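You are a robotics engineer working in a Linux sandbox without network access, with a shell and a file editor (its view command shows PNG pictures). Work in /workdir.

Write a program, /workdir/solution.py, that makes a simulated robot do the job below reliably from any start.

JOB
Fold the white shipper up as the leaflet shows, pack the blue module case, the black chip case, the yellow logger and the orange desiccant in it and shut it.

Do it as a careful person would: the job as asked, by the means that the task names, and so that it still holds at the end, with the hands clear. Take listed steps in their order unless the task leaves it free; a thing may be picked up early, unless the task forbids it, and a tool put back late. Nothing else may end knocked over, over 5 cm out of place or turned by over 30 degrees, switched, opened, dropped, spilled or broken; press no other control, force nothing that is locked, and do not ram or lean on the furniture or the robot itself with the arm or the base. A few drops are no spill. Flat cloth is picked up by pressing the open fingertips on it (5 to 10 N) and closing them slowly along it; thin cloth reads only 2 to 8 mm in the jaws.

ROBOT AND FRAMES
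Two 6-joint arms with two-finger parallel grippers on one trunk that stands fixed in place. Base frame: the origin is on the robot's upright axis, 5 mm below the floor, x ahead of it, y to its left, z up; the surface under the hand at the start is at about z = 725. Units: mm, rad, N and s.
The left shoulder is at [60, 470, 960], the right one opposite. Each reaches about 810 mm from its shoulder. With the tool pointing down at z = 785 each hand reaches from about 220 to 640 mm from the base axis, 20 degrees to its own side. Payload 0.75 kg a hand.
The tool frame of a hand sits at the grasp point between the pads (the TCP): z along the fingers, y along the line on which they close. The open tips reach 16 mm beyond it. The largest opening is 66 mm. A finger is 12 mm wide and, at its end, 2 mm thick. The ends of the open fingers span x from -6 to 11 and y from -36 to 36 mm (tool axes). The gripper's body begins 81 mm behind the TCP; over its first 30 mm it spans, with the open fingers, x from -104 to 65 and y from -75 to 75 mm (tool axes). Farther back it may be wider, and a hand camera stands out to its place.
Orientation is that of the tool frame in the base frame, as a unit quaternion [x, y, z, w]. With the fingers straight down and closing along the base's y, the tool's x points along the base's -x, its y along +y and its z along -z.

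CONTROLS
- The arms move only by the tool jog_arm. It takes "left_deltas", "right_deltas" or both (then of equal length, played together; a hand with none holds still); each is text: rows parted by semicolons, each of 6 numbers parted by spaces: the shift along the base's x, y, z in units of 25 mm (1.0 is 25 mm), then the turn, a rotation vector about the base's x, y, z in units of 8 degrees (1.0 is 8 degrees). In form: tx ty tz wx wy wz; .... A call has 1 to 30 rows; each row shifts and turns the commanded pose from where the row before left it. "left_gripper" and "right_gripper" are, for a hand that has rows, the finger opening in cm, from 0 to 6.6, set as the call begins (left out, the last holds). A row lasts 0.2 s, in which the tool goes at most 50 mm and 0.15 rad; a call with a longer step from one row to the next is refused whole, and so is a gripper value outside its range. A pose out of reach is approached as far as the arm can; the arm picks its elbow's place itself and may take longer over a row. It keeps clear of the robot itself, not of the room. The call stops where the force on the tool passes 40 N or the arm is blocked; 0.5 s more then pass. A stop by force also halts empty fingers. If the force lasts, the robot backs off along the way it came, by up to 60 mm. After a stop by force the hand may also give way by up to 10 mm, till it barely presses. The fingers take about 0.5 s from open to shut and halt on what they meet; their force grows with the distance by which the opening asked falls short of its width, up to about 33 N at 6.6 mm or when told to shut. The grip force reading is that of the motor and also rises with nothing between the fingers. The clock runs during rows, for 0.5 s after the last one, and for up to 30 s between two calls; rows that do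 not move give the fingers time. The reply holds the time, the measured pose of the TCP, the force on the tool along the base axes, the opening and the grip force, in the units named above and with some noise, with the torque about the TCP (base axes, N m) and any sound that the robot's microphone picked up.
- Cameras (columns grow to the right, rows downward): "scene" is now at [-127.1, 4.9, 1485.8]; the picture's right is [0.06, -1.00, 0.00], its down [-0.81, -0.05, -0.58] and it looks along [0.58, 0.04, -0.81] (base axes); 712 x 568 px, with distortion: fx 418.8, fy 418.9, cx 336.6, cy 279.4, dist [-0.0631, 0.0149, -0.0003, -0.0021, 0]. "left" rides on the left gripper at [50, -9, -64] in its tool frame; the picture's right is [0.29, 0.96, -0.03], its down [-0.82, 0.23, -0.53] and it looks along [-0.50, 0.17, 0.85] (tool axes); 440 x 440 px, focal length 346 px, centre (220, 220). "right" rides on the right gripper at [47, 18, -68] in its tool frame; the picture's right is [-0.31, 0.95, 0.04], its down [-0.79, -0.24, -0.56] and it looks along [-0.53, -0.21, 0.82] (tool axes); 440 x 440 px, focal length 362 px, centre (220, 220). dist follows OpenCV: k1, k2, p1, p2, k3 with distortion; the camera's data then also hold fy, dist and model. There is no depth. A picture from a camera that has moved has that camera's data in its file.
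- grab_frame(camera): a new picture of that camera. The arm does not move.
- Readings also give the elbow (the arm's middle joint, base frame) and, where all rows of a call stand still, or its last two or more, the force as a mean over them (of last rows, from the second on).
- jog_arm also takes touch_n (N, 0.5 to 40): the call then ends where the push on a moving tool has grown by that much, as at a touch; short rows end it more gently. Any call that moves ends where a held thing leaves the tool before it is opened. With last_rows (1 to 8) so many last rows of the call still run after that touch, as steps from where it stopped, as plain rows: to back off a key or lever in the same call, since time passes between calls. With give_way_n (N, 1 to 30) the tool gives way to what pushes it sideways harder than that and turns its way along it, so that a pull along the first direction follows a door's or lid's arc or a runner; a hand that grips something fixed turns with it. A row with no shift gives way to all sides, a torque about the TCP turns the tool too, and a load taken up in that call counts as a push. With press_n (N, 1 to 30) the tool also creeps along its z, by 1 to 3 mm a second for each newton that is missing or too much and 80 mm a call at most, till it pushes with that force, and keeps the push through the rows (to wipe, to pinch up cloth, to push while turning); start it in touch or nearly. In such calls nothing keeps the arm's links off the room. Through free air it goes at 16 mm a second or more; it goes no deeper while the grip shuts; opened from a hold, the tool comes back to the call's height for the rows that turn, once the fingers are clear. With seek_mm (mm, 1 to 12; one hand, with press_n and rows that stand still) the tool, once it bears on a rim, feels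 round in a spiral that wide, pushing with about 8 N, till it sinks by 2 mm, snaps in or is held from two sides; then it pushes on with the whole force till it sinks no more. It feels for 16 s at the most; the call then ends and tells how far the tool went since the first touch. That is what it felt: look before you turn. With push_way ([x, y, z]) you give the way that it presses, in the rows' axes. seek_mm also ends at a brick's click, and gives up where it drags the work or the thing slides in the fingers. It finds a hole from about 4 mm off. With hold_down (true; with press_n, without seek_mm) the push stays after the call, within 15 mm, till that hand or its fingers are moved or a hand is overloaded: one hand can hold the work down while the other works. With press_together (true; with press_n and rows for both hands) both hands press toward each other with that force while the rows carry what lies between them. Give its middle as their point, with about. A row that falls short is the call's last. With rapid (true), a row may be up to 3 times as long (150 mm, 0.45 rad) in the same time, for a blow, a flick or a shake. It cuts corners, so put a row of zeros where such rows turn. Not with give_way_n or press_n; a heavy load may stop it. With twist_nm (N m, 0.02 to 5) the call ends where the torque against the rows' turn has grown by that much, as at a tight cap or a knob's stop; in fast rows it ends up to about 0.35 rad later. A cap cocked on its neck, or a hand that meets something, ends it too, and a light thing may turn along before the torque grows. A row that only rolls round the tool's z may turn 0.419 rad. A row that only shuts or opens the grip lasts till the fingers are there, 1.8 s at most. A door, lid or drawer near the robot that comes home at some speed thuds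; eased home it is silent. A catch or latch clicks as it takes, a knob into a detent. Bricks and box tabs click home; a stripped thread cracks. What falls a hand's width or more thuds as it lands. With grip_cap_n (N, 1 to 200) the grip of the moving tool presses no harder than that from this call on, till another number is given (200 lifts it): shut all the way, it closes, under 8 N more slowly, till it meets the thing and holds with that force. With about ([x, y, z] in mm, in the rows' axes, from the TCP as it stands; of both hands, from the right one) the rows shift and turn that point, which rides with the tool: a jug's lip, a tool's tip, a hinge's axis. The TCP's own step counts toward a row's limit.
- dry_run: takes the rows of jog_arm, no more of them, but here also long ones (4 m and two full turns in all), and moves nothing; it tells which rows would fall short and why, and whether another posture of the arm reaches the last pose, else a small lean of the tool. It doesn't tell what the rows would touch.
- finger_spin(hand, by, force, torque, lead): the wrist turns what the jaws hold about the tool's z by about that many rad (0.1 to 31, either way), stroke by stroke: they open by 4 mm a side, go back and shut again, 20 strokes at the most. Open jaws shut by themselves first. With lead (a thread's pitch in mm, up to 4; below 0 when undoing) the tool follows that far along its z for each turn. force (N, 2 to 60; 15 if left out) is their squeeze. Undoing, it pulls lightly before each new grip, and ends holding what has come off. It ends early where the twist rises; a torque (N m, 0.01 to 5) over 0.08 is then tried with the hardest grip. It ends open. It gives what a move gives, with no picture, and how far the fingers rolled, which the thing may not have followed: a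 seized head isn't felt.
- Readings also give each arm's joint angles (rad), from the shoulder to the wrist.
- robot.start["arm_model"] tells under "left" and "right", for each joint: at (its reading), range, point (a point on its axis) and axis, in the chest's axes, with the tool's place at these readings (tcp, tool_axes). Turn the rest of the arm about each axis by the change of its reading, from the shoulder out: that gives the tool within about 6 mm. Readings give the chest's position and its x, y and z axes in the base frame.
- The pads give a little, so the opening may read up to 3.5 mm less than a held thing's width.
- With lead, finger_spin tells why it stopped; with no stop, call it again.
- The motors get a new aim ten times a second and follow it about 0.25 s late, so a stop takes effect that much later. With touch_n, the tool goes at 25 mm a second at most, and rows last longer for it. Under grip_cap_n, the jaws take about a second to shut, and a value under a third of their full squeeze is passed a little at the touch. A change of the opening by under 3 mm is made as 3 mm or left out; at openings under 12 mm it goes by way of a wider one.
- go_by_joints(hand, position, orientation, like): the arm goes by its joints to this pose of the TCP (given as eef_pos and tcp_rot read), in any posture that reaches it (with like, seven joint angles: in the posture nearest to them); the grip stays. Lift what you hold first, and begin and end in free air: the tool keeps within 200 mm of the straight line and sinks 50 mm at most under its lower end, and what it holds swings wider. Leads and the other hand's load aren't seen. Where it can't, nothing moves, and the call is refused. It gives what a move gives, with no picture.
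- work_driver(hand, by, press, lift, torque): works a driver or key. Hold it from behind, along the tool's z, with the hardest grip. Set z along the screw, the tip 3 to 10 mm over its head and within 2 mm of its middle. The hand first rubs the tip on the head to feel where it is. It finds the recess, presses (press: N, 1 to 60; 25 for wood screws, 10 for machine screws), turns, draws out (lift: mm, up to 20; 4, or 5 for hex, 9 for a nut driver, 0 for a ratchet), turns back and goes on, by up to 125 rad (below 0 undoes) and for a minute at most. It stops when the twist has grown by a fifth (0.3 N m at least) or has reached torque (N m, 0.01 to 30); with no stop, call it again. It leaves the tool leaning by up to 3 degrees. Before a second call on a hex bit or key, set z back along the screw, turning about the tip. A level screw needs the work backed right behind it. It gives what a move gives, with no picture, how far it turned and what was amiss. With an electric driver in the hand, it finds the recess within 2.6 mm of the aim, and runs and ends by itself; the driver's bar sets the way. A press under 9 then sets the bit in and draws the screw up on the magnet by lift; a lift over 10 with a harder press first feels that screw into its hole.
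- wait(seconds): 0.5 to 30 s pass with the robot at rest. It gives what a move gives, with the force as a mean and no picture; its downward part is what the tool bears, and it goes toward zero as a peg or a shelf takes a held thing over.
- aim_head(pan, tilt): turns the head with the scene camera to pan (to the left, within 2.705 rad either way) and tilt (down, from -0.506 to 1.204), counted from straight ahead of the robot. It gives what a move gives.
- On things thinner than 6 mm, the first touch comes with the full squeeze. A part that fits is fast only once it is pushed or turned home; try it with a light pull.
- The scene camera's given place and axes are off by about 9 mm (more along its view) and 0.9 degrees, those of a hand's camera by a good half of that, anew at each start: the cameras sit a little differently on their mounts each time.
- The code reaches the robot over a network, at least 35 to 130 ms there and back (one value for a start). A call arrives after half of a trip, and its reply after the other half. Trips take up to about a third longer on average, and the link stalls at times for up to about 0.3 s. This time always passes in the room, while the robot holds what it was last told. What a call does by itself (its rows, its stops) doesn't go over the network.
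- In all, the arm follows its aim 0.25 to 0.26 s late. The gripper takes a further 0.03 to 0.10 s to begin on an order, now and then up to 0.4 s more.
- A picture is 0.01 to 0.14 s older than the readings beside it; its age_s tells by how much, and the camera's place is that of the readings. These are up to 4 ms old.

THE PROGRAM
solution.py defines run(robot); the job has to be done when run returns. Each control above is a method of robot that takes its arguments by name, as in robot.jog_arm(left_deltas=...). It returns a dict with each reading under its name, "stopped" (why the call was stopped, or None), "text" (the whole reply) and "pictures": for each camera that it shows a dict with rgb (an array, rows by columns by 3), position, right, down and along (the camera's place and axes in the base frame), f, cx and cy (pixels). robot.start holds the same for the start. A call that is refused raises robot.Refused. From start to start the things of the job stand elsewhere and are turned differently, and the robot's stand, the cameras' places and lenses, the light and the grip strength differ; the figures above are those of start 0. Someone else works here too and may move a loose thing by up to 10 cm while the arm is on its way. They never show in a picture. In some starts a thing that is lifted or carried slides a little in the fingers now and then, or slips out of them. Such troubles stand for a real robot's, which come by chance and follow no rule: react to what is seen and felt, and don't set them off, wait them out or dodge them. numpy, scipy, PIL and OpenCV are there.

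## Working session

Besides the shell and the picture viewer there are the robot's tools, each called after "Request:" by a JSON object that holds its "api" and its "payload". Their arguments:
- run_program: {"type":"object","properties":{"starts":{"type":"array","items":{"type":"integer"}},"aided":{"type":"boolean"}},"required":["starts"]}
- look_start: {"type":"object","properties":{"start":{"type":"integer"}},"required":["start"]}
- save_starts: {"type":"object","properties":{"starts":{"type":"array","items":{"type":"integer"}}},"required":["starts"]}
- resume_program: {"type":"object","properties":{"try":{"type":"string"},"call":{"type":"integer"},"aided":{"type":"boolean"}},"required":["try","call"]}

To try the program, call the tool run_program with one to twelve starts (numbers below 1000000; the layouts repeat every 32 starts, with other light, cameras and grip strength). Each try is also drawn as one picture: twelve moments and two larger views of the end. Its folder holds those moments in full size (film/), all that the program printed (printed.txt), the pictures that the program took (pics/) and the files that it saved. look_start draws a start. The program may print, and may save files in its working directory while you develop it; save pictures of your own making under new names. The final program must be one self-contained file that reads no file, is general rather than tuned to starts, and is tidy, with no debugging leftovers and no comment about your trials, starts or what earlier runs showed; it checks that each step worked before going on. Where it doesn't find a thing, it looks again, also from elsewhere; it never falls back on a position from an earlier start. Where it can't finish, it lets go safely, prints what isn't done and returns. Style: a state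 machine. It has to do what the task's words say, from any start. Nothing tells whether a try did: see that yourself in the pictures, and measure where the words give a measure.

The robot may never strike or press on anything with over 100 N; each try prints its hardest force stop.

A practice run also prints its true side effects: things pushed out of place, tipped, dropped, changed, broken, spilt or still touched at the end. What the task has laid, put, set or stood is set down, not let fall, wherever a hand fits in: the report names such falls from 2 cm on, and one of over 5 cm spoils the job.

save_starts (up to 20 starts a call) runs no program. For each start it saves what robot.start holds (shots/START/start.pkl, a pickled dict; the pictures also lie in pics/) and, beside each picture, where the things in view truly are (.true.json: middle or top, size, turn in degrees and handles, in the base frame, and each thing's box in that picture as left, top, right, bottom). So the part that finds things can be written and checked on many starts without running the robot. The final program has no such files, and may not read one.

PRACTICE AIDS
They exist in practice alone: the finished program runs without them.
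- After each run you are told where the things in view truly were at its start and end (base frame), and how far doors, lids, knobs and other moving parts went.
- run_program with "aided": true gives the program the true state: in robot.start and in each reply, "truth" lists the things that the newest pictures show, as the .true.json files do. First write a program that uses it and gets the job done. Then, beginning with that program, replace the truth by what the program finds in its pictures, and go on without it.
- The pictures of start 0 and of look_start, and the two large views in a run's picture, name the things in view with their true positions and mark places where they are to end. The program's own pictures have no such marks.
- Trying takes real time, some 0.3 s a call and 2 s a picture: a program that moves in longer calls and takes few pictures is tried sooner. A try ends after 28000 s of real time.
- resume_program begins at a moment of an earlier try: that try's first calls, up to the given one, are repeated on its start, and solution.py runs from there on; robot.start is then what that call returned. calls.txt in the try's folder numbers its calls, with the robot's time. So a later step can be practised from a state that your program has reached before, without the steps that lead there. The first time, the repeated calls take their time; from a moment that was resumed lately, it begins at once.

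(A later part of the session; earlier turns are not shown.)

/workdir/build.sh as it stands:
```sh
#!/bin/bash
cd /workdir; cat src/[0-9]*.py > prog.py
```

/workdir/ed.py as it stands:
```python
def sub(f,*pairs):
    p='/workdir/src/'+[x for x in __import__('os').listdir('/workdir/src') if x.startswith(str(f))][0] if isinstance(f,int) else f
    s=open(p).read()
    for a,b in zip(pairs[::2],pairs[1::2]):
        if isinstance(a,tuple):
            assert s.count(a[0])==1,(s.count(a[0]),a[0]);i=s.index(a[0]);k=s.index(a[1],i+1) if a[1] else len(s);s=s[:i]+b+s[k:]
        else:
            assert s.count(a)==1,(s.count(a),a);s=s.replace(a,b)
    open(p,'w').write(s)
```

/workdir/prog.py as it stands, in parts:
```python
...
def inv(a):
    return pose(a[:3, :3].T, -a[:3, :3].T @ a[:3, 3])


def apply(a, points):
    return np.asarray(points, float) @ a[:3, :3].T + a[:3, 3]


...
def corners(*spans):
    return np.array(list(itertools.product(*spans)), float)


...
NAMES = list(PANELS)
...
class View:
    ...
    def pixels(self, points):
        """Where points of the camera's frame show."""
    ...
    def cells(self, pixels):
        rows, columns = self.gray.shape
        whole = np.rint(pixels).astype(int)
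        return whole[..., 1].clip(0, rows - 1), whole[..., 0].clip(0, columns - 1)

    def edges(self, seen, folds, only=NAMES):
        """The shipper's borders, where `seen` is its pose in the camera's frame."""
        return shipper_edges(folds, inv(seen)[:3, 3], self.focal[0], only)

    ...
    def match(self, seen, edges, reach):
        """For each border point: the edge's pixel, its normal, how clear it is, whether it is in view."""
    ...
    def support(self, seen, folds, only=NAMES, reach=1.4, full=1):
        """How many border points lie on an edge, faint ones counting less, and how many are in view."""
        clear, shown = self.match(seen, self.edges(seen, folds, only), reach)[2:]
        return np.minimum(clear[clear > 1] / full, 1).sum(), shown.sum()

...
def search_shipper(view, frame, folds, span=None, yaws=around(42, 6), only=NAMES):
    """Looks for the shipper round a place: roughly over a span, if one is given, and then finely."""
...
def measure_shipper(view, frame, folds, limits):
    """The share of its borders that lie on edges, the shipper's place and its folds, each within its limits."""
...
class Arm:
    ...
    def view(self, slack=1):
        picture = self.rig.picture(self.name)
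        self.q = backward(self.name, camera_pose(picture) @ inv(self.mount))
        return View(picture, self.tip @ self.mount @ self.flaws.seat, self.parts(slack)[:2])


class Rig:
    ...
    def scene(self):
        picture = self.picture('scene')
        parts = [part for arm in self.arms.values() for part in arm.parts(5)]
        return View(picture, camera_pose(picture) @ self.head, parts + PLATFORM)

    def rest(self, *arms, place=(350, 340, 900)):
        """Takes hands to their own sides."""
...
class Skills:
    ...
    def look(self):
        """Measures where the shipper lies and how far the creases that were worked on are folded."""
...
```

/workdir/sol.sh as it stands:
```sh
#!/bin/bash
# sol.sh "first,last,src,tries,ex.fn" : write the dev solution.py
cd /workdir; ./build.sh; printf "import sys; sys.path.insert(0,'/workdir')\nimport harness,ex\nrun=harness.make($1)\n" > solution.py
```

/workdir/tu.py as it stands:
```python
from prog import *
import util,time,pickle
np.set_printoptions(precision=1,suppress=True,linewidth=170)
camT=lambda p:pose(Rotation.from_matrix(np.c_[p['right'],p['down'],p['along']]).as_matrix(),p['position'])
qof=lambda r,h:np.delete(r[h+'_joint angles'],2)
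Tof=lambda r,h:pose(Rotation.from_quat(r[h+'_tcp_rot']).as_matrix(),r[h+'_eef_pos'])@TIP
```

View /workdir/v/a.png

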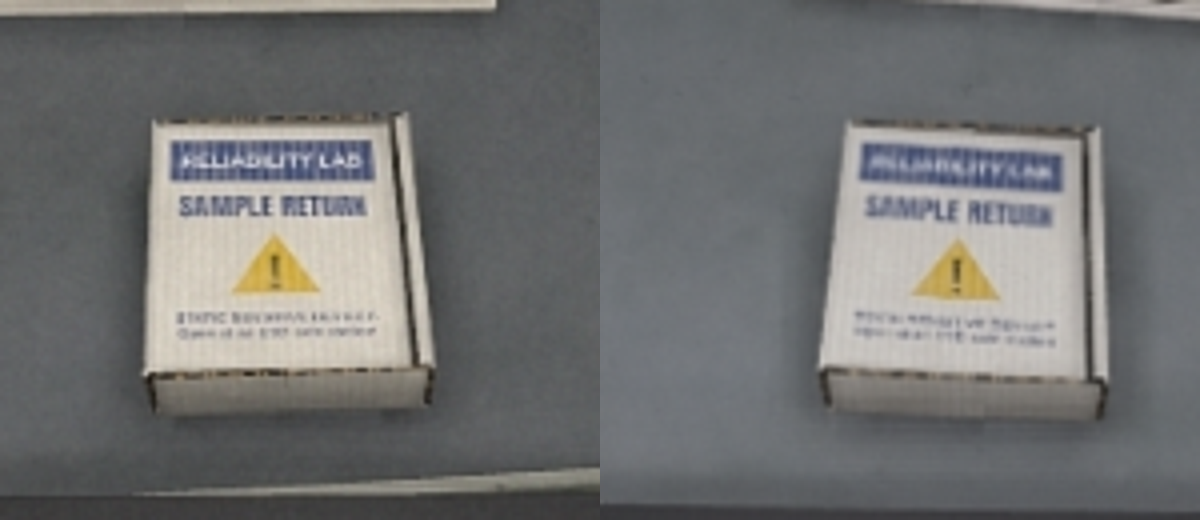

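```bash
cd /workdir && cat src/2_model.py && sed -n 1,175p src/3_vision.py; cat lk.py
```

```text
# ---------------------------------------------------------------- the shipper
# Its frame lies on the table under the middle of the bottom, with y toward the lid and x away
# from the robot. Where the lid lies to the right the frame is a mirror image and the hands swap.

TABLE, CARD = 722.0, 3.0
Panel = namedtuple('Panel', 'parent hinge out outline')


def make_panels():
    """Each panel's parent, a point of its crease, the azimuth in which it lies and its outline."""
    def whole(half):
        return np.array(half + [(-x, y) for x, y in half[::-1]], float)

    panels = {
        'bottom': Panel(None, (0, 0), 0, whole([(101.5, -86.6), (101.5, 86.5)])),
        'front wall': Panel('bottom', (0, -86.6), -90, whole([(103, -135.6), (103, -86.6)])),
        'wall top': Panel('front wall', (0, -135.6), -90, whole([(99, -142.5), (99, -135.6)])),
        'inner wall': Panel('wall top', (0, -142.5), -90, whole([(96, -190.2), (99, -142.5)])),
        'back wall': Panel('bottom', (0, 86.5), 90, whole([(101, 86.5), (101, 135.7)])),
        'lid': Panel('back wall', (0, 135.7), 90, whole([(97, 135.7), (97, 298.5)])),
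        'flap': Panel('lid', (0, 298.5), 90, whole([(92.2, 298.5), (80.7, 338.9)]))}
    for end, s in (('far', 1), ('near', -1)):
        side = end + ' side'
        for name, parent, hinge, out, outline in (
                ('side', 'bottom', (101.5, 0), 90 - 90 * s,
                 [(101.5, -83.2), (150.4, -83.2), (150.4, 83.2), (101.5, 83.2)]),
                ('front ear', side, (0, -83.2), -90,
                 [(104.7, -83.2), (104.7, -143.7), (138.7, -143.7), (148.5, -124), (148.5, -83.2)]),
                ('back ear', side, (0, 83.2), 90,
                 [(148.5, 83.2), (148.5, 119), (138.5, 138.7), (104.7, 138.7), (104.7, 83.2)]),
                ('wing', 'lid', (97, 0), 90 - 90 * s,
                 [(97, 138), (108.1, 143.9), (120.3, 155.2), (130.3, 170.5), (138, 186.4),
                  (138.2, 275.4), (97, 291.8)]),
                ('tab', 'inner wall', (0, -190.2), -90,
                 [(40, -193.2), (72, -193.2), (73, -190.2), (39, -190.2)])):
            panels[f'{end} {name}'] = Panel(parent, (s * hinge[0], hinge[1]), out,
                                            (np.array(outline) * [s, 1])[::s])
    return panels


PANELS = make_panels()
NAMES = list(PANELS)


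def hanging_on(creases):
    """The panels that move with any of these creases."""
    moving = []
    for name, p in PANELS.items():
        if name in creases or p.parent in moving:
            moving.append(name)
    return moving


def panel_poses(folds):
    """Where each panel is, for the given angles of the creases."""
    poses = {None: np.eye(4)}
    for name, p in PANELS.items():
        poses[name] = poses[p.parent]
        if folds.get(name):
            axes = rz(rad(p.out)) @ ry(-rad(folds[name])) @ rz(-rad(p.out))
            hinge = np.r_[p.hinge, CARD / 2]
            poses[name] = poses[name] @ pose(axes, hinge - axes @ hinge)
    return poses


def within(outline, points):
    """Which points lie in a convex, anticlockwise outline."""
    along = np.roll(outline, -1, 0) - outline
    outward = np.c_[along[:, 1], -along[:, 0]]
    return (points[..., :2] @ outward.T <= (outline * outward).sum(1)).all(-1)


def make_rim(spacing=5):
    """Points along the panels' borders: panel number, place, outward normal, whether it is a cut."""
    rows = []
    for k, p in enumerate(PANELS.values()):
        for a, b in zip(p.outline, np.roll(p.outline, -1, 0)):
            n, t = int(norm(b - a) / spacing), unit(b - a)
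            rows += [(k, np.r_[a + (b - a) * i / n, CARD / 2], (t[1], -t[0], 0)) for i in range(1, n)]
    panel, place, normal = map(np.array, zip(*rows))
    cut = ~np.any([within(p.outline, place + normal) for p in PANELS.values()], 0)
    return panel, place, normal, cut


RIM = make_rim()


def folded(folds, panel, points, weight=1):
    """Points (or, with weight 0, directions) of the flat blank as they lie in the folded one."""
    poses = panel_poses(folds)
    stack = np.array([poses[name] for name in NAMES])[panel]
    return np.einsum('nij,nj->ni', stack[:, :3, :3], points) + weight * stack[:, :3, 3]


def first_card(folds, eye, points):
    """How far beyond each point a ray from the eye first meets card."""
    poses, nearest = panel_poses(folds), np.full(points.shape[:-1], np.inf)
    for name, p in PANELS.items():
        start = apply(inv(poses[name]), eye)
        rays = (points - eye) @ poses[name][:3, :3]
        t = (CARD / 2 - start[2]) / (rays[..., 2] + 1e-9)
        hit = (t > 0) & within(p.outline, start + t[..., None] * rays)
        nearest = np.where(hit, np.minimum(nearest, t), nearest)
    return (nearest - 1) * norm(points - eye, axis=-1)


Edges = namedtuple('Edges', 'place across step breadth panel flat', defaults=(None, None))


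def shipper_edges(folds, eye, focal, only):
    """The borders that show from an eye: steps from card to table, or dark cuts before card."""
    chosen = np.isin(RIM[0], [NAMES.index(name) for name in only])
    panel, flat, normal, cut = (column[chosen] for column in RIM)
    place, normal = folded(folds, panel, flat), folded(folds, panel, normal, 0)
    up = folded(folds, panel, flat * 0 + [0, 0, 1], 0)
    sight = unit(eye - place)
    pixel = norm(eye - place, axis=1) / focal
    facing, tilt = (normal * sight).sum(1), (up * sight).sum(1)
    across = unit(normal * np.abs(tilt)[:, None] - up * (facing * np.sign(tilt))[:, None])
    wide = 2 + 2 * pixel[:, None]
    here, inner, near, outer = first_card(folds, eye, np.array(
        [place, place - wide * across, place + 2 * across, place + (1 + wide) * across]))
    lit = (up[:, 2] * np.sign(tilt) > 0.4) | (tilt > 0.3)
    dark = cut & (facing > 0.3) & (place[:, 2] > 6) & (np.isfinite(inner + near + outer) | ~lit)
    step = np.isfinite(inner) & np.isinf(near) & np.isinf(outer) & lit & ~dark
    keep = (here > -3) & (step | dark)
    flat[:, 2] += step * np.sign(tilt) * CARD / 2
    breadth = np.where(step, 1, 1.3 + facing * CARD / 2 / pixel)
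    return Edges(*(column[keep] for column in (folded(folds, panel, flat), across, step, breadth, panel, flat)))


def finger_edges(eye):
    """The outline of the open fingertips as the hand's own camera sees it."""
    borders = np.array([[(14, 45.3, -25), (9.05, 34, 0)], [(9.05, 33, 0), (-1, 33, 0)],
                        [(-1, 33, 0), (-7.7, 34.7, -20)]])
    place, across = [], []
    for s in (1, -1):
        for a, b in borders * [1, s, 1]:
            place.append(np.linspace(a, b, 8)[1:-1])
            across.append(s * unit(np.cross(b - a, place[-1] - eye)))
    return Edges(np.vstack(place), np.vstack(across), np.ones(36, bool), np.ones(36))


class Shipper:
    """Where the shipper lies, how far each crease is folded and which ones have to be measured anew."""

    def __init__(self, frame):
        self.frame, self.folds, self.loose = frame, dict.fromkeys(NAMES, 0), {}
        self.sense, self.floor = np.sign(np.linalg.det(frame)), frame[2, 3]

    def expect(self, folds):
        """Notes that creases may now stand anywhere between where they were and the angles given."""
        for name, angle in folds.items():
            ends = [end + margin for end in (self.folds[name], angle) for margin in (-15, 15)]
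            ends += self.loose.get(name, ())
            self.folds[name], self.loose[name] = angle, (max(min(ends), -60 if 'ear' in name else -2), max(ends))

    def at(self, place, lean, toward, heading, aside=0):
        """A hand's pose in the base frame, set off along its jaws from the place given."""
        return self.put(tool(place, lean, toward, heading) @ shift(y=aside))

    def put(self, local):
        return self.frame @ local @ np.diag([1, self.sense, 1, 1])

    def way(self, *vector):
        return self.frame[:3, :3] @ vector

    def square_at(self, x, y):
        return pose(np.diag([1, self.sense, 1]), [x, y * self.sense, self.floor])

    def cloud(self):
        return apply(self.frame, folded(self.folds, *RIM[:2]))


class Crease:
    """Poses of a hand whose jaws lie across a crease on the table; u runs outward from the crease."""

    def __init__(self, box, name, along, lean, heading):
        panel = PANELS[name]
        self.box, self.name, self.out = box, name, rz(rad(panel.out))[:, 0]
        self.axis = np.cross(self.out, [0, 0, 1])
        self.point = np.r_[panel.hinge, 0] + along * np.abs(self.axis)
        self.axes = tool(0, lean, heading, heading)[:3, :3]
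        edge = PANELS['inner wall'] if name == 'front wall' else panel
        self.length = ((edge.outline - panel.hinge) @ self.out[:2]).max()
        self.outer = OPEN / 2 * box.sense * np.sign(self.axes[:, 1] @ self.out)
        self.corner = max(9 * sin(lean), -sin(lean))

    def at(self, u, z, roll=0, outward=0):
        rolled = turn(rad(roll) * self.axis)
        place = self.point + u * self.out + [0, 0, z] + outward * rolled @ self.out
        return self.box.put(pose(rolled @ self.axes, place))

    def slope(self):
        """How steeply the edge stands at least. From the head, 30 degrees can look like 55."""
        angle = self.box.folds[self.name]
        return angle if angle > 70 else min(angle, 30)

    def at_edge(self, angle):
        """The open hand with the lowest corner of its outer fingertip just outside the panel's edge."""
        return self.at(self.length * cos(angle) + 5, self.length * sin(angle) + self.corner, -6, -OPEN / 2)

    def place(self, tip):
        local = apply(inv(self.box.frame), tip[:3, 3]) - self.point
        return local @ self.out, local[2]


def on_lid(y, wall, lid, flap=None):
    """A point on the middle line of the outer face of the lid or, with a third angle, of its flap."""
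    poses = panel_poses({'back wall': wall, 'lid': lid, 'flap': flap})
    return apply(poses['lid' if flap is None else 'flap'], [0, y, 0])


def on_inner_wall(wall, roll):
    """The place (u, z) from the front crease of a point on the outer face of the inner wall."""
    poses = panel_poses({'front wall': wall, 'wall top': roll / 2, 'inner wall': roll / 2})
    _, y, z = apply(poses['inner wall'], [0, -178.5, 0])
    return -86.6 - y, z

# ---------------------------------------------------------------- seeing

HEAD_SPREAD = np.array([6, 6, 9, 0.016, 0.016, 0.016])
MOUNT_SPREAD = 0.55 * HEAD_SPREAD


class View:
    """A picture, the pose of its camera and the part of it that the robot does not cover."""

    def __init__(self, picture, camera, parts=()):
        self.rgb, self.camera = np.asarray(picture['rgb']), camera
        self.focal = np.array([picture['f'], picture.get('fy') or picture['f']])
        self.centre = np.array([picture['cx'], picture['cy']]) - 0.5
        self.lens = np.array(picture.get('dist', np.zeros(5)), float)
        self.gray = cv2.GaussianBlur(self.rgb.min(2).astype(np.float32), (0, 0), 0.6) + 5
        free = np.zeros(self.gray.shape, np.uint8)
        free[4:-4, 4:-4] = 1
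        for part in parts:
            points = apply(inv(camera), part)
            ahead = points[points[:, 2] > 10]
            if len(ahead) > 2:
                cv2.fillConvexPoly(free, cv2.convexHull(self.pixels(ahead).astype(np.int32)), 0)
        self.free = free > 0

    def pixels(self, points):
        """Where points of the camera's frame show."""
        x, y = np.moveaxis(points[..., :2] / np.maximum(points[..., 2:], 1), -1, 0)
        if self.lens.any():
            k1, k2, p1, p2, k3 = self.lens
            x, y = x.clip(-2, 2), y.clip(-2, 2)
            r = np.minimum(x * x + y * y, 3)
            x, y = x * k + 2 * p1 * x * y + p2 * (r + 2 * x * x), y * k + 2 * p2 * x * y + p1 * (r + 2 * y * y)
        return np.stack([x, y], -1) * self.focal + self.centre

    def cells(self, pixels):
        rows, columns = self.gray.shape
        whole = np.rint(pixels).astype(int)
        return whole[..., 1].clip(0, rows - 1), whole[..., 0].clip(0, columns - 1)

    def edges(self, seen, folds, only=NAMES):
        """The shipper's borders, where `seen` is its pose in the camera's frame."""
        return shipper_edges(folds, inv(seen)[:3, 3], self.focal[0], only)

    def best(self, candidates, edges, play):
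        """The candidate for `seen` that has most card inside the outline and table outside it."""
        some = np.flatnonzero(edges.step)[::3]
        band = np.array([edges.place[some] + s * play * edges.across[some] for s in (-1, 1)]).reshape(-1, 3)
        level, scores = np.log(cv2.GaussianBlur(self.gray, (0, 0), 1.5)), []
        for batch in np.array_split(candidates, len(candidates) // 1000 + 1):
            cells = self.cells(self.pixels(band @ batch[:, :3, :3].transpose(0, 2, 1) + batch[:, None, :3, 3]))
            inside, outside = np.split(level[cells], 2, 1)
            free = np.logical_and(*np.split(self.free[cells], 2, 1))
            scores.append(((inside - outside).clip(-0.2, 0.35) * free).sum(1))
        return candidates[np.concatenate(scores).argmax()]

    def match(self, seen, edges, reach):
        """For each border point: the edge's pixel, its normal, how clear it is, whether it is in view."""
        at = self.pixels(apply(seen, edges.place))
        normal = unit(self.pixels(apply(seen, edges.place + edges.across)) - at)
        offsets = np.arange(-reach, reach + 0.01, 0.2)
        gray = []
        for side in (-1, 0, 1):
            p = at[:, None] + (offsets + side * edges.breadth[:, None])[..., None] * normal[:, None]
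            gray.append(map_coordinates(self.gray, [p[..., 1], p[..., 0]], order=3, prefilter=False))
        inner, middle, outer = gray
        groove = (inner + outer) / 2 - middle - 0.3 * np.abs(inner - outer)
        strength = np.where(edges.step[:, None], inner - outer, np.maximum(groove, 0.4 * (outer - inner)))
        peak = (strength * (1 - 0.3 * (offsets / max(reach, 5)) ** 2)).argmax(1)
        found = at + offsets[peak][:, None] * normal
        shown = self.free[self.cells(at)] & self.free[self.cells(found)]
        clear = strength.max(1) / (middle.max(1) + 1) / np.where(edges.step, 0.07, 0.035)
        return found, normal, clear * (shown & (peak > 0) & (peak < len(offsets) - 1)), shown

    def misfit(self, seen, edges, reach):
        """A function of `seen` and the folds: the borders' distances from the edges found near them."""
        found, normal, clear, _ = self.match(seen, edges, reach)
        good = clear > 1

        def distances(other, folds=None):
            place = edges.place if folds is None else folded(folds, edges.panel, edges.flat)
            return ((self.pixels(apply(other, place[good])) - found[good]) * normal[good]).sum(1)
        return distances

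    def support(self, seen, folds, only=NAMES, reach=1.4, full=1):
        """How many border points lie on an edge, faint ones counting less, and how many are in view."""
        clear, shown = self.match(seen, self.edges(seen, folds, only), reach)[2:]
        return np.minimum(clear[clear > 1] / full, 1).sum(), shown.sum()

    def from_above(self, image, middle, span, height, scale):
        """An image of this view, laid out on a level plane: rows along x, columns along y."""
        x, y = np.meshgrid(*[np.arange(m - s, m + s, scale) for m, s in zip(middle, span)], indexing='ij')
        at = self.pixels(apply(inv(self.camera), np.stack([x, y, x * 0 + height], -1))).astype(np.float32)
        return cv2.remap(image, at[..., 0], at[..., 1], cv2.INTER_LINEAR)


def solve(residuals, start, noise):
    """A robust fit of unknowns that are each expected within 1 of zero."""
    def cost(x):
        r = residuals(x) / noise
        return np.r_[np.sign(r) * np.sqrt(np.log1p(r * r)), x]
    return least_squares(cost, start, method='lm', xtol=1e-4, ftol=1e-5).x


def slides(xs, ys, yaws):
    """Every combination of shifts and turns in the table's plane."""
    grid = corners(xs, ys, rad(yaws))
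    out = np.tile(np.eye(4), (len(grid), 1, 1))
    out[:, :3, :3], out[:, :2, 3] = turn(grid * [0, 0, 1]), grid[:, :2]
    return out


def around(half, step):
    return np.arange(-half, half + step / 2, step)


def fit_shipper(view, frame, folds, loose=(), only=NAMES):
    """Refines the shipper's place on the table and the angles of the loose creases."""
    def state(x):
        angles = {name: folds[name] + 5 * d for name, d in zip(loose, x[3:])}
        return frame @ pose(rz(0.04 * x[2]), [8 * x[0], 8 * x[1], 0]), {**folds, **angles}

    def seen(x):
        placed, angles = state(x)
        return inv(view.camera) @ placed, angles

    x = np.zeros(3 + len(loose))
    for reach in (2, 1.4) if loose else (4, 2, 1.4):
        distances = view.misfit(seen(x)[0], view.edges(*seen(x), only), reach)
        x = solve(lambda x: distances(*seen(x)), x, reach / 3)
    return state(x)


def search_shipper(view, frame, folds, span=None, yaws=around(42, 6), only=NAMES):
    """Looks for the shipper round a place: roughly over a span, if one is given, and then finely."""
    seen = inv(view.camera) @ frame
    if span:
        seen = view.best(seen @ slides(around(span[0], 14), around(span[1], 14), yaws),
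                         view.edges(seen, folds, only), 14)
    seen = view.best(seen @ slides(around(16, 4), around(16, 4), around(6, 1)), view.edges(seen, folds, only), 5)
    return fit_shipper(view, view.camera @ seen, folds, only=only)[0]


def find_fold(view, frame, folds, name, limits, only):
    """The angle of one crease at which the borders of the panels given lie best on edges."""
    angles = np.arange(*limits, 2.0)
    found, shown = np.transpose([view.support(inv(view.camera) @ frame, {**folds, name: angle}, only, 1.2, 4)
                                 for angle in angles])
    return angles[np.argmax((found - 0.3 * shown) / (shown.max() + 12) - np.abs(angles - folds[name]) / 600)]


def measure_shipper(view, frame, folds, limits):
    """The share of its borders that lie on edges, the shipper's place and its folds, each within its limits."""
    loose, folds = [name for name in NAMES if name in limits], dict(folds)
    for k, name in enumerate(loose):
        known = [panel for panel in hanging_on([name]) if panel not in hanging_on(loose[k + 1:])]
        folds[name] = find_fold(view, frame, folds, name, limits[name], known + [PANELS[name].parent])
    frame, folds = fit_shipper(view, frame, folds, loose)
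    found, shown = view.support(inv(view.camera) @ frame, folds)
    return found / max(shown, 50), frame, folds


def settle(view, seen, edges, spread, reaches):
    """Refines the pose of an outline in a camera's frame in all six directions."""
    x = np.zeros(6)
    for reach in reaches:
        distances = view.misfit(nudge(x * spread) @ seen, edges, reach)
        x = solve(lambda x: distances(nudge(x * spread) @ seen), x, reach / 4)
    return nudge(x * spread) @ seen


def settle_scene(view, frame):
    seen = inv(view.camera) @ frame
    return settle(view, seen, view.edges(seen, {}), HEAD_SPREAD, (5, 3, 2))

#!/usr/bin/env python3
"""lk.py run call [name] : overlay of true-fold edges on a look; score curve of one fold"""
import sys,pickle,glob
sys.path.insert(0,'/workdir')
from prog import *
np.set_printoptions(precision=2,suppress=True,linewidth=190)
d=sorted(glob.glob('/workdir/runs/'+sys.argv[1]+'*'))[0]
v,box,T,t,bias=pickle.load(open(f'{d}/look{int(sys.argv[2]):03d}.pkl','rb'))
folds={**box.folds,**T};frame=search_shipper(v,box.frame,folds);seen=inv(v.camera)@frame
e=v.edges(seen,folds);found,normal,good,shown=v.match(seen,e,1.4);u=v.pixels(apply(seen,[0,40,20])).astype(int);o=u-[125,85];K=5
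im=cv2.resize(v.rgb[o[1]:o[1]+165,o[0]:o[0]+250,::-1],None,fx=K,fy=K,interpolation=cv2.INTER_CUBIC)
for p,g,s,st in zip(v.pixels(apply(seen,e.place)),good,shown,e.step):
    if s: cv2.circle(im,tuple(((p-o+.5)*K).astype(int)),1,((0,255,0) if st else (255,128,0)) if g>1 else (0,0,255),-1)
cv2.imwrite('/workdir/v/a.png',im)
print('loose',{n:(round(box.folds[n]),T.get(n)) for n in box.loose})
for name in sys.argv[3:]:
    print(name,*[f'{a}:%d/%d'%v.support(seen,{**folds,name:a},[name],1.0) for a in range(0,130,5)])
```

```bash
cd /workdir && export OMP_NUM_THREADS=1 OPENBLAS_NUM_THREADS=1; cat harness.py; grep -l "shut" runs/*/out.txt | tr '\n' ' '; python3 - <<'E'
import sys,pickle,glob
sys.path.insert(0,'/workdir')
from prog import *
np.set_printoptions(precision=2,suppress=True,linewidth=190)
v,box,T,t,bias=pickle.load(open('runs/091_start39/look604.pkl','rb'))
print({k:round(a) for k,a in box.folds.items()},box.loose,T)
print(box.frame)
E
```

```text
"""dev harness: logs estimates against the truth, pickles the state before each step"""
import sys,prog,pickle,traceback,time,os
from prog import *
np.set_printoptions(precision=1,suppress=True,linewidth=170)
ORDER=['survey','clear','square','sides','ears','front_wall','lock','wings','back_wall','square','pack','shut']
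ab=lambda n:''.join(w[0] for w in n.split())
class Spy:
    def __init__(s,robot,n):
        s.r=robot;s.start=robot.start;s.Refused=robot.Refused;s.n=n;s.tr={};s.now={};s.clock=0;s.log=[];s.job=None;s.out=open('out.txt','w');s.pics=0;s.peek=()
    def say(s,*a): print(*a,file=s.out,flush=True)
    def __getattr__(s,k):
        def f(**kw):
            try: r=getattr(s.r,k)(**kw)
            except s.Refused as e: s.say('  REFUSED',str(e)[:150]);raise
            s.n+=1;s.clock=r.get('clock',s.clock)
            if k=='grab_frame':
                s.now={t['name'].replace('white shipper','').strip():t for t in r.get('truth') or []};s.tr.update(s.now);s.pics+=1
            else:
                x=[l for l in r['text'].split('\n') if not l.startswith(('left_','right_','chest','head','clock','stops so')) and 'joints allow' not in l]
                if x: s.say('  !!',s.n,str(x)[:170])
                for a in s.job.rig.arms.values():
                    if a.name+'_deltas' in kw: s.log.append(dict(n=s.n,h=a.name,asked=backward(a.name,a.command@TIP),target=a.target,q=np.delete(r[a.name+'_joint angles'],2),drift=a.drift,push=a.push,F=r[a.name+'_ft_force'],M=r[a.name+'_moment'],w=r[a.name+'_gripper_width'],rows=kw[a.name+'_deltas'].count(';')+1,flaws=a.flaws,B=s.job.box and s.job.box.frame,where=[(f.name,f.lineno) for f in traceback.extract_stack() if f.filename.endswith('prog.py')]))
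            if k=='jog_arm' and s.peek and any(f.name in s.peek for f in traceback.extract_stack()[-6:]):
                h=s.peek[0];h={'F':s.job.front.name,'K':s.job.back.name}.get(h,h);g=s.grab_frame(camera=h);a=g['pictures'][h]['rgb']
                cv2.imwrite(f'p{s.n:03d}k.png',a[::-1,::-1,::-1] if h!='scene' else a[130:430,200:500,::-1]);s.say('  pk',s.n,*['%.0f'%s.now[tname(n,s.job.box.sense)]['now'] if tname(n,s.job.box.sense) in s.now else '-' for n in s.peek if n in NAMES])
            return r
        return f
def tname(n,sense):
    n=n.replace('far','right' if sense>0 else 'left').replace('near','left' if sense>0 else 'right').replace('wing','lid wing')
    return 'lid flap' if n=='flap' else n
def watch(spy):
    look,fi=Skills.look,prog.find_item
    def look2(j):
        loose=[n for n in NAMES if n in j.box.loose];before=pickle.loads(pickle.dumps(j.box));sc=j.rig.scene;V=[];j.rig.scene=lambda:V.append(sc()) or V[-1];share=0
        try: return look(j)
        finally:
            del j.rig.scene;b=j.box;v=V[-1];share=np.divide(*v.support(inv(v.camera)@b.frame,b.folds));t=spy.now.get('');T={n:spy.now[tname(n,b.sense)]['now'] for n in NAMES if tname(n,b.sense) in spy.now}
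            if t and not hasattr(j,'bias'): j.bias=b.frame[:2,3]-t['centre'][:2]
            u=v.pixels(apply(inv(v.camera)@b.frame,[0,50,30])).astype(int);cv2.imwrite(f'p{spy.n:03d}.png',v.rgb[max(0,u[1]-110):u[1]+100,max(0,u[0]-150):u[0]+150,::-1])
            pickle.dump((v,before,T,t,getattr(j,'bias',0)),open(f'look{spy.n:03d}.pkl','wb'))
            e=b.frame[:2,3]-t['centre'][:2]-j.bias if t else np.zeros(2);show=[n for n in NAMES if n in loose or abs(T.get(n,b.folds[n])-b.folds[n])>8]
            if loose or norm(e)>4 or share<.78: spy.say('  look',spy.n,*['%.2f'%share]*int(share<.85),*([e] if norm(e)>4 else []),*[f"{ab(n)}={b.folds[n]:.0f}"+(f"/{T[n]:.0f}" if n in T else '') for n in show])
    def fi2(v,name,floor,mid,span,scale):
        it=fi(v,name,floor,mid,span,scale);t=spy.now.get(name)
        if scale<1:
            cv2.imwrite(f'p{spy.n:03d}h.png',v.rgb[::-1,::-1,::-1]);pickle.dump((v,name,floor,mid,span,scale,t),open(f'item{spy.n:03d}.pkl','wb'))
        if it is None or scale<1 and t and (norm(it.place[:2]-t['centre'][:2])>6 or np.abs(it.size-t['size'][:2]).max()>6): spy.say('  item',spy.n,name[:5],*([None] if it is None else [it.place[:2].round()]+(['err',it.place[:2]-t['centre'][:2],round((it.yaw-t['yaw']+90)%180-90),it.size-t['size'][:2]] if t else [it.size])))
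        return it
    Skills.look,prog.find_item=look2,fi2
def make(src=None,last=None,tries=1,then=None,peek=()):
    """src='run/state' to resume; last=state before which to stop"""
    def run(robot):
        j,n=pickle.load(open(f'/workdir/runs/{src}.pkl','rb')) if src else (None,0)
        spy=Spy(robot,n);watch(spy);spy.peek=peek
        if j is None: j=Job(spy)
        spy.job=j;j.rig.robot=spy;left=[tries]
        for a in j.rig.arms.values():
            q=a.q
            if a.name+'_joint angles' in robot.start: a.read(robot.start)
            if np.abs(q-a.q).max()>.02: spy.say('resync',a.name);a.target=a.q;a.sync()
        def told(text):
            tb=sys.exc_info()[2];left[0]-=1
            spy.say('  SETBACK',spy.n,text.partition(': ')[2][:100],[(f.name,f.lineno) for f in traceback.extract_tb(tb)][1:4])
            for c in ('scene','left','right'): cv2.imwrite(f'p{spy.n:03d}x{c[0]}.png',j.rig.picture(c)['rgb'][...,::-1])
        prog.print=told
        try:
            while left[0]>0:
                j.rig.robot=None;pickle.dump((j,spy.n),open(f'{spy.n}.pkl','wb'));j.rig.robot=spy;spy.say(spy.n,j.state)
                if j.state in (None,last): then and then(j,spy);break
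                j.advance()
        except Exception: spy.say(traceback.format_exc()[-500:])
        pickle.dump(spy.log,open('log.pkl','wb'))
    return run
runs/038_start7/out.txt runs/039_start7/out.txt runs/040_start7/out.txt runs/041_start7/out.txt runs/042_start7/out.txt runs/043_start7/out.txt runs/050_start7/out.txt runs/051_start7/out.txt runs/052_start7/out.txt runs/053_start7/out.txt runs/057_start7/out.txt runs/058_start7/out.txt runs/059_start7/out.txt runs/075_start10/out.txt runs/087_start2/out.txt runs/091_start3/out.txt runs/091_start39/out.txt {'bottom': 0, 'front wall': 90, 'wall top': 90, 'inner wall': 90, 'back wall': 89, 'lid': 92, 'flap': 86, 'far side': 90, 'far front ear': 90, 'far back ear': 88, 'far wing': 90, 'far tab': 0, 'near side': 96, 'near front ear': 90, 'near back ear': 90, 'near wing': 90, 'near tab': 0} {'back wall': (np.float64(5.632957117925212), 104), 'lid': (-2, 107)} {}
[[  1.    -0.04   0.   391.3 ]
 [  0.04   1.    -0.     2.53]
 [  0.    -0.     1.   714.79]
 [  0.     0.     0.     1.  ]]
```

```bash
cd /workdir && export OMP_NUM_THREADS=1 OPENBLAS_NUM_THREADS=1; python3 - <<'E'
import sys,pickle,glob
sys.path.insert(0,'/workdir')
from prog import *
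np.set_printoptions(precision=2,suppress=True,linewidth=190)
ims=[]
for r in ('087_start2','091_start3','091_start39','075_start10'):
    f=sorted(glob.glob(f'runs/{r}/look*.pkl'))[-1]
    try: v,box,T,t,bias=pickle.load(open(f,'rb'))
    except Exception as e: print(r,e);continue
    frame=search_shipper(v,box.frame,box.folds)
    sh,frame,folds=measure_shipper(v,frame,box.folds,{'back wall':(84,95),'lid':(86,99)})
    print(f,round(sh,2),round(folds['back wall']),round(folds['lid']),{k:round(a) for k,a in box.folds.items() if 'side' in k},(frame-box.frame)[:2,3])
    seen=inv(v.camera)@frame
    print(' ',*[f'{a}:%d/%d'%v.support(seen,{**folds,'lid':a},NAMES,1.2,4) for a in range(60,100,3)])
    e=v.edges(seen,folds);found,normal,good,shown=v.match(seen,e,1.4);u=v.pixels(apply(seen,[0,0,20])).astype(int);o=u-[62,62];K=5
    im=cv2.resize(v.rgb[o[1]:o[1]+124,o[0]:o[0]+124,::-1],None,fx=K,fy=K,interpolation=cv2.INTER_CUBIC)
    for p,g,s,st in zip(v.pixels(apply(seen,e.place)),good,shown,e.step):
        if s: cv2.circle(im,tuple(((p-o+.5)*K).astype(int)),2,((0,255,0) if st else (255,128,0)) if g>1 else (0,0,255),-1)
    ims.append(im)
cv2.imwrite('v/a.png',np.hstack(ims[1:3]))
E
```

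```text
runs/087_start2/look562.pkl 0.65 87 85 {'far side': 91, 'near side': 88} [-0.04 -0.04]
  60:115/258 63:115/255 66:115/254 69:116/253 72:116/248 75:116/239 78:119/241 81:120/244 84:125/246 87:135/249 90:146/252 93:168/249 96:144/217 99:143/218
runs/091_start3/look597.pkl 0.74 88 86 {'far side': 92, 'near side': 93} [-1.07  0.27]
  60:151/258 63:150/254 66:152/251 69:150/249 72:151/247 75:149/234 78:148/232 81:151/237 84:157/242 87:165/246 90:191/258 93:173/218 96:173/219 99:173/222
runs/091_start39/look604.pkl 0.77 86 86 {'far side': 90, 'near side': 96} [-0.39 -4.08]
  60:149/251 63:149/249 66:149/248 69:149/243 72:150/240 75:151/233 78:154/235 81:155/236 84:159/237 87:163/236 90:169/235 93:164/230 96:158/210 99:158/210
runs/075_start10/look531.pkl 0.65 86 90 {'far side': 92, 'near side': 87} [ 5.71 -0.17]
  60:130/257 63:131/254 66:130/253 69:131/251 72:130/245 75:127/235 78:126/235 81:125/237 84:127/242 87:128/244 90:129/248 93:129/272 96:130/217 99:130/216
```

View /workdir/v/a.png

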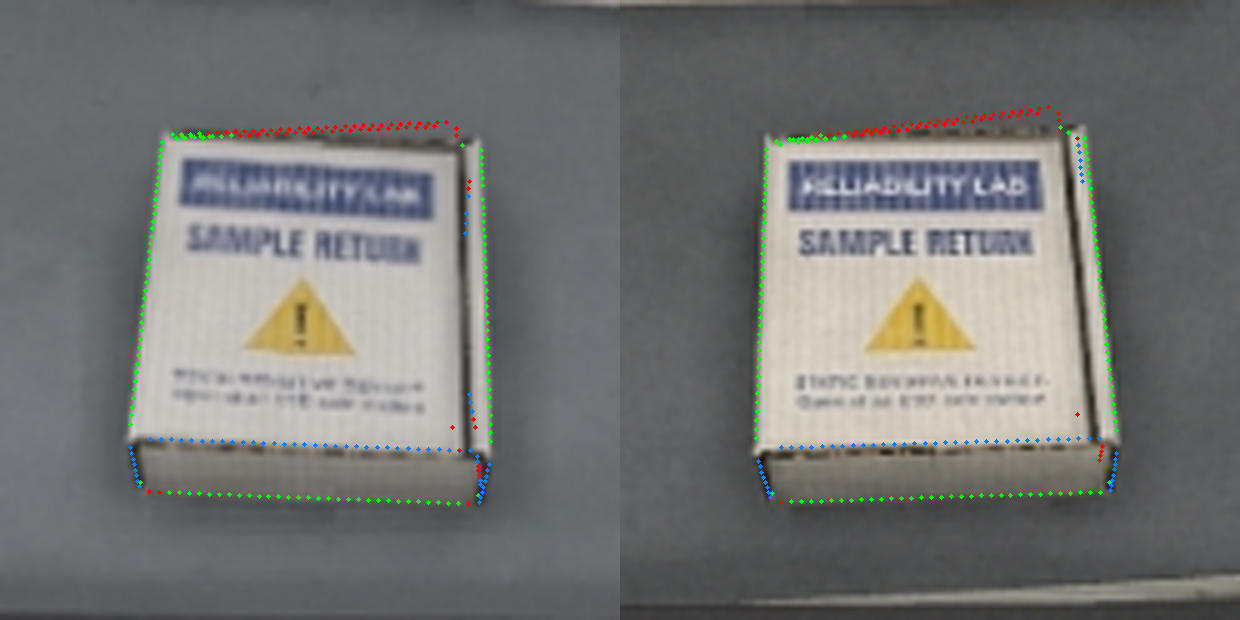

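```bash
cd /workdir && export OMP_NUM_THREADS=1 OPENBLAS_NUM_THREADS=1; sed -n 255,314p src/3_vision.py; python3 - <<'E'
from ed import sub
sub(6,"""                self.rig.rest(arm)
            self.look()
""","""            self.rig.rest(arm)
            self.look()
""")
sub(3,"def settle(view, seen, edges, spread, reaches):",'''def lid_is_down(view, frame):
    """Whether only the table shows just above the far rim."""
    band = apply(inv(view.camera) @ frame, corners([97], range(-200, 261, 5), [68]))
    gray = view.gray[view.cells(view.pixels(band))]
    return np.sum(gray > 1.3 * np.percentile(gray, 35)) < 3


def settle(view, seen, edges, spread, reaches):''')
sub(7,"""        self.look()
        if box.folds['back wall'] + box.folds['lid'] < 174:
""","""        view = self.rig.scene()
        if not lid_is_down(view, search_shipper(view, box.frame, box.folds)):
""")
E
./build.sh; python3 - <<'E'
import sys,pickle,glob
sys.path.insert(0,'/workdir')
from prog import *
np.set_printoptions(precision=2,suppress=True,linewidth=190)
for r in ('087_start2','091_start3','091_start39','075_start10'):
  for f in sorted(glob.glob(f'runs/{r}/look*.pkl'))[-2:]:
    v,box,T,t,bias=pickle.load(open(f,'rb'))
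    frame=search_shipper(v,box.frame,box.folds)
    band = apply(inv(v.camera) @ frame, corners([97], range(-200, 261, 5), [68]))
    g = v.gray[v.cells(v.pixels(band))]
    print(f,lid_is_down(v,frame),np.sort(g/np.percentile(g,35))[[0,-10,-3,-1]],(frame-box.frame)[:2,3])
E
```

```text
def colour_masks(image, name, scale):
    """Which pixels have the item's colour, the red of the cases' bands and the white of the labels."""
    hue, saturation, value = np.moveaxis(cv2.cvtColor(image.astype(np.float32), cv2.COLOR_RGB2HSV), -1, 0)
    vivid = (saturation > 0.36) & (value > 0.55)
    ground = cv2.medianBlur((60 * value).clip(0, 255).astype(np.uint8), int(55 / scale) * 2 + 1) / 60
    dark = value < (0.9 * cv2.GaussianBlur(value, (0, 0), 3)).clip(0.4 * ground, 0.7 * ground)
    tinted = (saturation > np.interp(scale, (1, 2), (0.36, 0.25))) & (value > 0.55)
    own = {BLUE: tinted & (hue > 195) & (hue < 265), BLACK: ~vivid & dark,
           YELLOW: vivid & (hue > 37) & (hue < 70), ORANGE: vivid & (hue > 11) & (hue < 35)}[name]
    return own, vivid & ((hue > 265) | (hue < 11)) & (name in (BLUE, BLACK)), ~vivid & (value > 1.25)


def grown(mask, by):
    return cv2.dilate(mask.astype(np.uint8), np.ones((2 * by + 1,) * 2, np.uint8))


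def find_item(view, name, floor, middle, span, scale):
    """The item on a level floor within a window of the base frame, or None."""
    top = floor + ITEM_HEIGHT
    image = view.from_above(cv2.GaussianBlur(view.rgb, (0, 0), 0.5), middle, span, top, scale)
    free = view.from_above(view.free.astype(np.uint8), middle, span, top, scale) > 0
    if free.mean() < 0.05:
        return None
    own, red, white = colour_masks(np.where(free[..., None], image / (np.median(image[free], 0) + 1), 1), name, scale)
    mask = (own | red) & free
    _, labels, stats, _ = cv2.connectedComponentsWithStats(grown(mask | white & grown(mask, 4), 1))
    eye, best, least = view.camera[:3, 3], None, 0.4
    for label in np.flatnonzero(stats[1:, cv2.CC_STAT_AREA] * scale ** 2 > 800) + 1:
        blob = mask & (labels == label)
        if own[blob].mean() < 0.25 or name == BLACK and red[blob].sum() * scale ** 2 < 60:
            continue
        above = cv2.convexHull((np.argwhere(blob) * scale + middle - span).astype(np.float32))
        below = (eye[:2] + (above - eye[:2]) * (eye[2] - floor) / (eye[2] - top)).astype(np.float32)
        area, footprint = cv2.intersectConvexConvex(above, below)
        if area > 300:
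            place, size, yaw = cv2.minAreaRect(footprint)
            size, yaw = np.sort(size)[::-1] + scale, yaw + 90 * (size[0] < size[1])
            misfit = np.abs(np.log(size / ITEMS[name])).max()
            if misfit < least:
                best, least = Item(name, np.r_[place, floor], yaw, size), misfit
    return best


def shows_at(view, name, frame, slot):
    """Whether an item's colour shows in its slot, against the card round it."""
    image = view.from_above(cv2.GaussianBlur(view.rgb, (0, 0), 0.5), frame[:2, 3], (120, 120),
                            frame[2, 3] + ITEM_HEIGHT, 2)
    own = colour_masks(image / (0.65 * np.median(image, (0, 1)) + 1), name, 2)[0]
    places = (2 * np.indices(own.shape).transpose(1, 2, 0) - 120) @ frame[:2, :2]
    return own[(np.abs(places - slot) < np.add(ITEMS[name], 8) / 2).all(2)].mean() > 0.06


def is_bare(view, spot, half):
    """Whether a square of the table shows whole and has nothing on it."""
    image, free = (view.from_above(layer, spot[:2], (half, half), spot[2], 4)
                   for layer in (view.rgb, view.free.astype(np.uint8)))
    level = np.log(cv2.GaussianBlur(image.astype(np.float32), (0, 0), 1) + 5)
    return free.all() and np.abs(level - np.median(level, (0, 1))).max() < 0.22

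runs/087_start2/look542.pkl False [0.46 1.31 1.39 1.42] [0.16 0.01]
runs/087_start2/look562.pkl True [0.93 1.03 1.04 1.04] [-0.13  1.07]
runs/091_start3/look577.pkl False [0.51 1.41 1.49 1.54] [ 0.02 -0.  ]
runs/091_start3/look597.pkl True [0.97 1.03 1.03 1.04] [-1.1   0.86]
runs/091_start39/look584.pkl False [0.52 1.51 1.69 1.73] [-0.1   0.43]
runs/091_start39/look604.pkl True [0.94 1.03 1.04 1.05] [-0.58 -2.33]
runs/075_start10/look511.pkl True [0.42 1.21 1.29 1.35] [-0.02  0.06]
runs/075_start10/look531.pkl True [0.94 1.04 1.05 1.05] [ 4.48 -1.83]
```

```bash
cd /workdir && export OMP_NUM_THREADS=1 OPENBLAS_NUM_THREADS=1; sed -i 's/gray > 1.3 \* np.percentile/gray > 1.17 * np.percentile/' src/3_vision.py && ./sol.sh "None,None,3" && python3 mock.py 4 10 | cut -c1-150 | grep "[:(]" | head
```

```text
    if not lid_is_down(view, search_shipper(view, box.frame, box.folds)):
    seen = inv(view.camera) @ frame
AttributeError: 'NoneType' object has no attribute 'camera'
    if not lid_is_down(view, search_shipper(view, box.frame, box.folds)):
    seen = inv(view.camera) @ frame
AttributeError: 'NoneType' object has no attribute 'camera'
```

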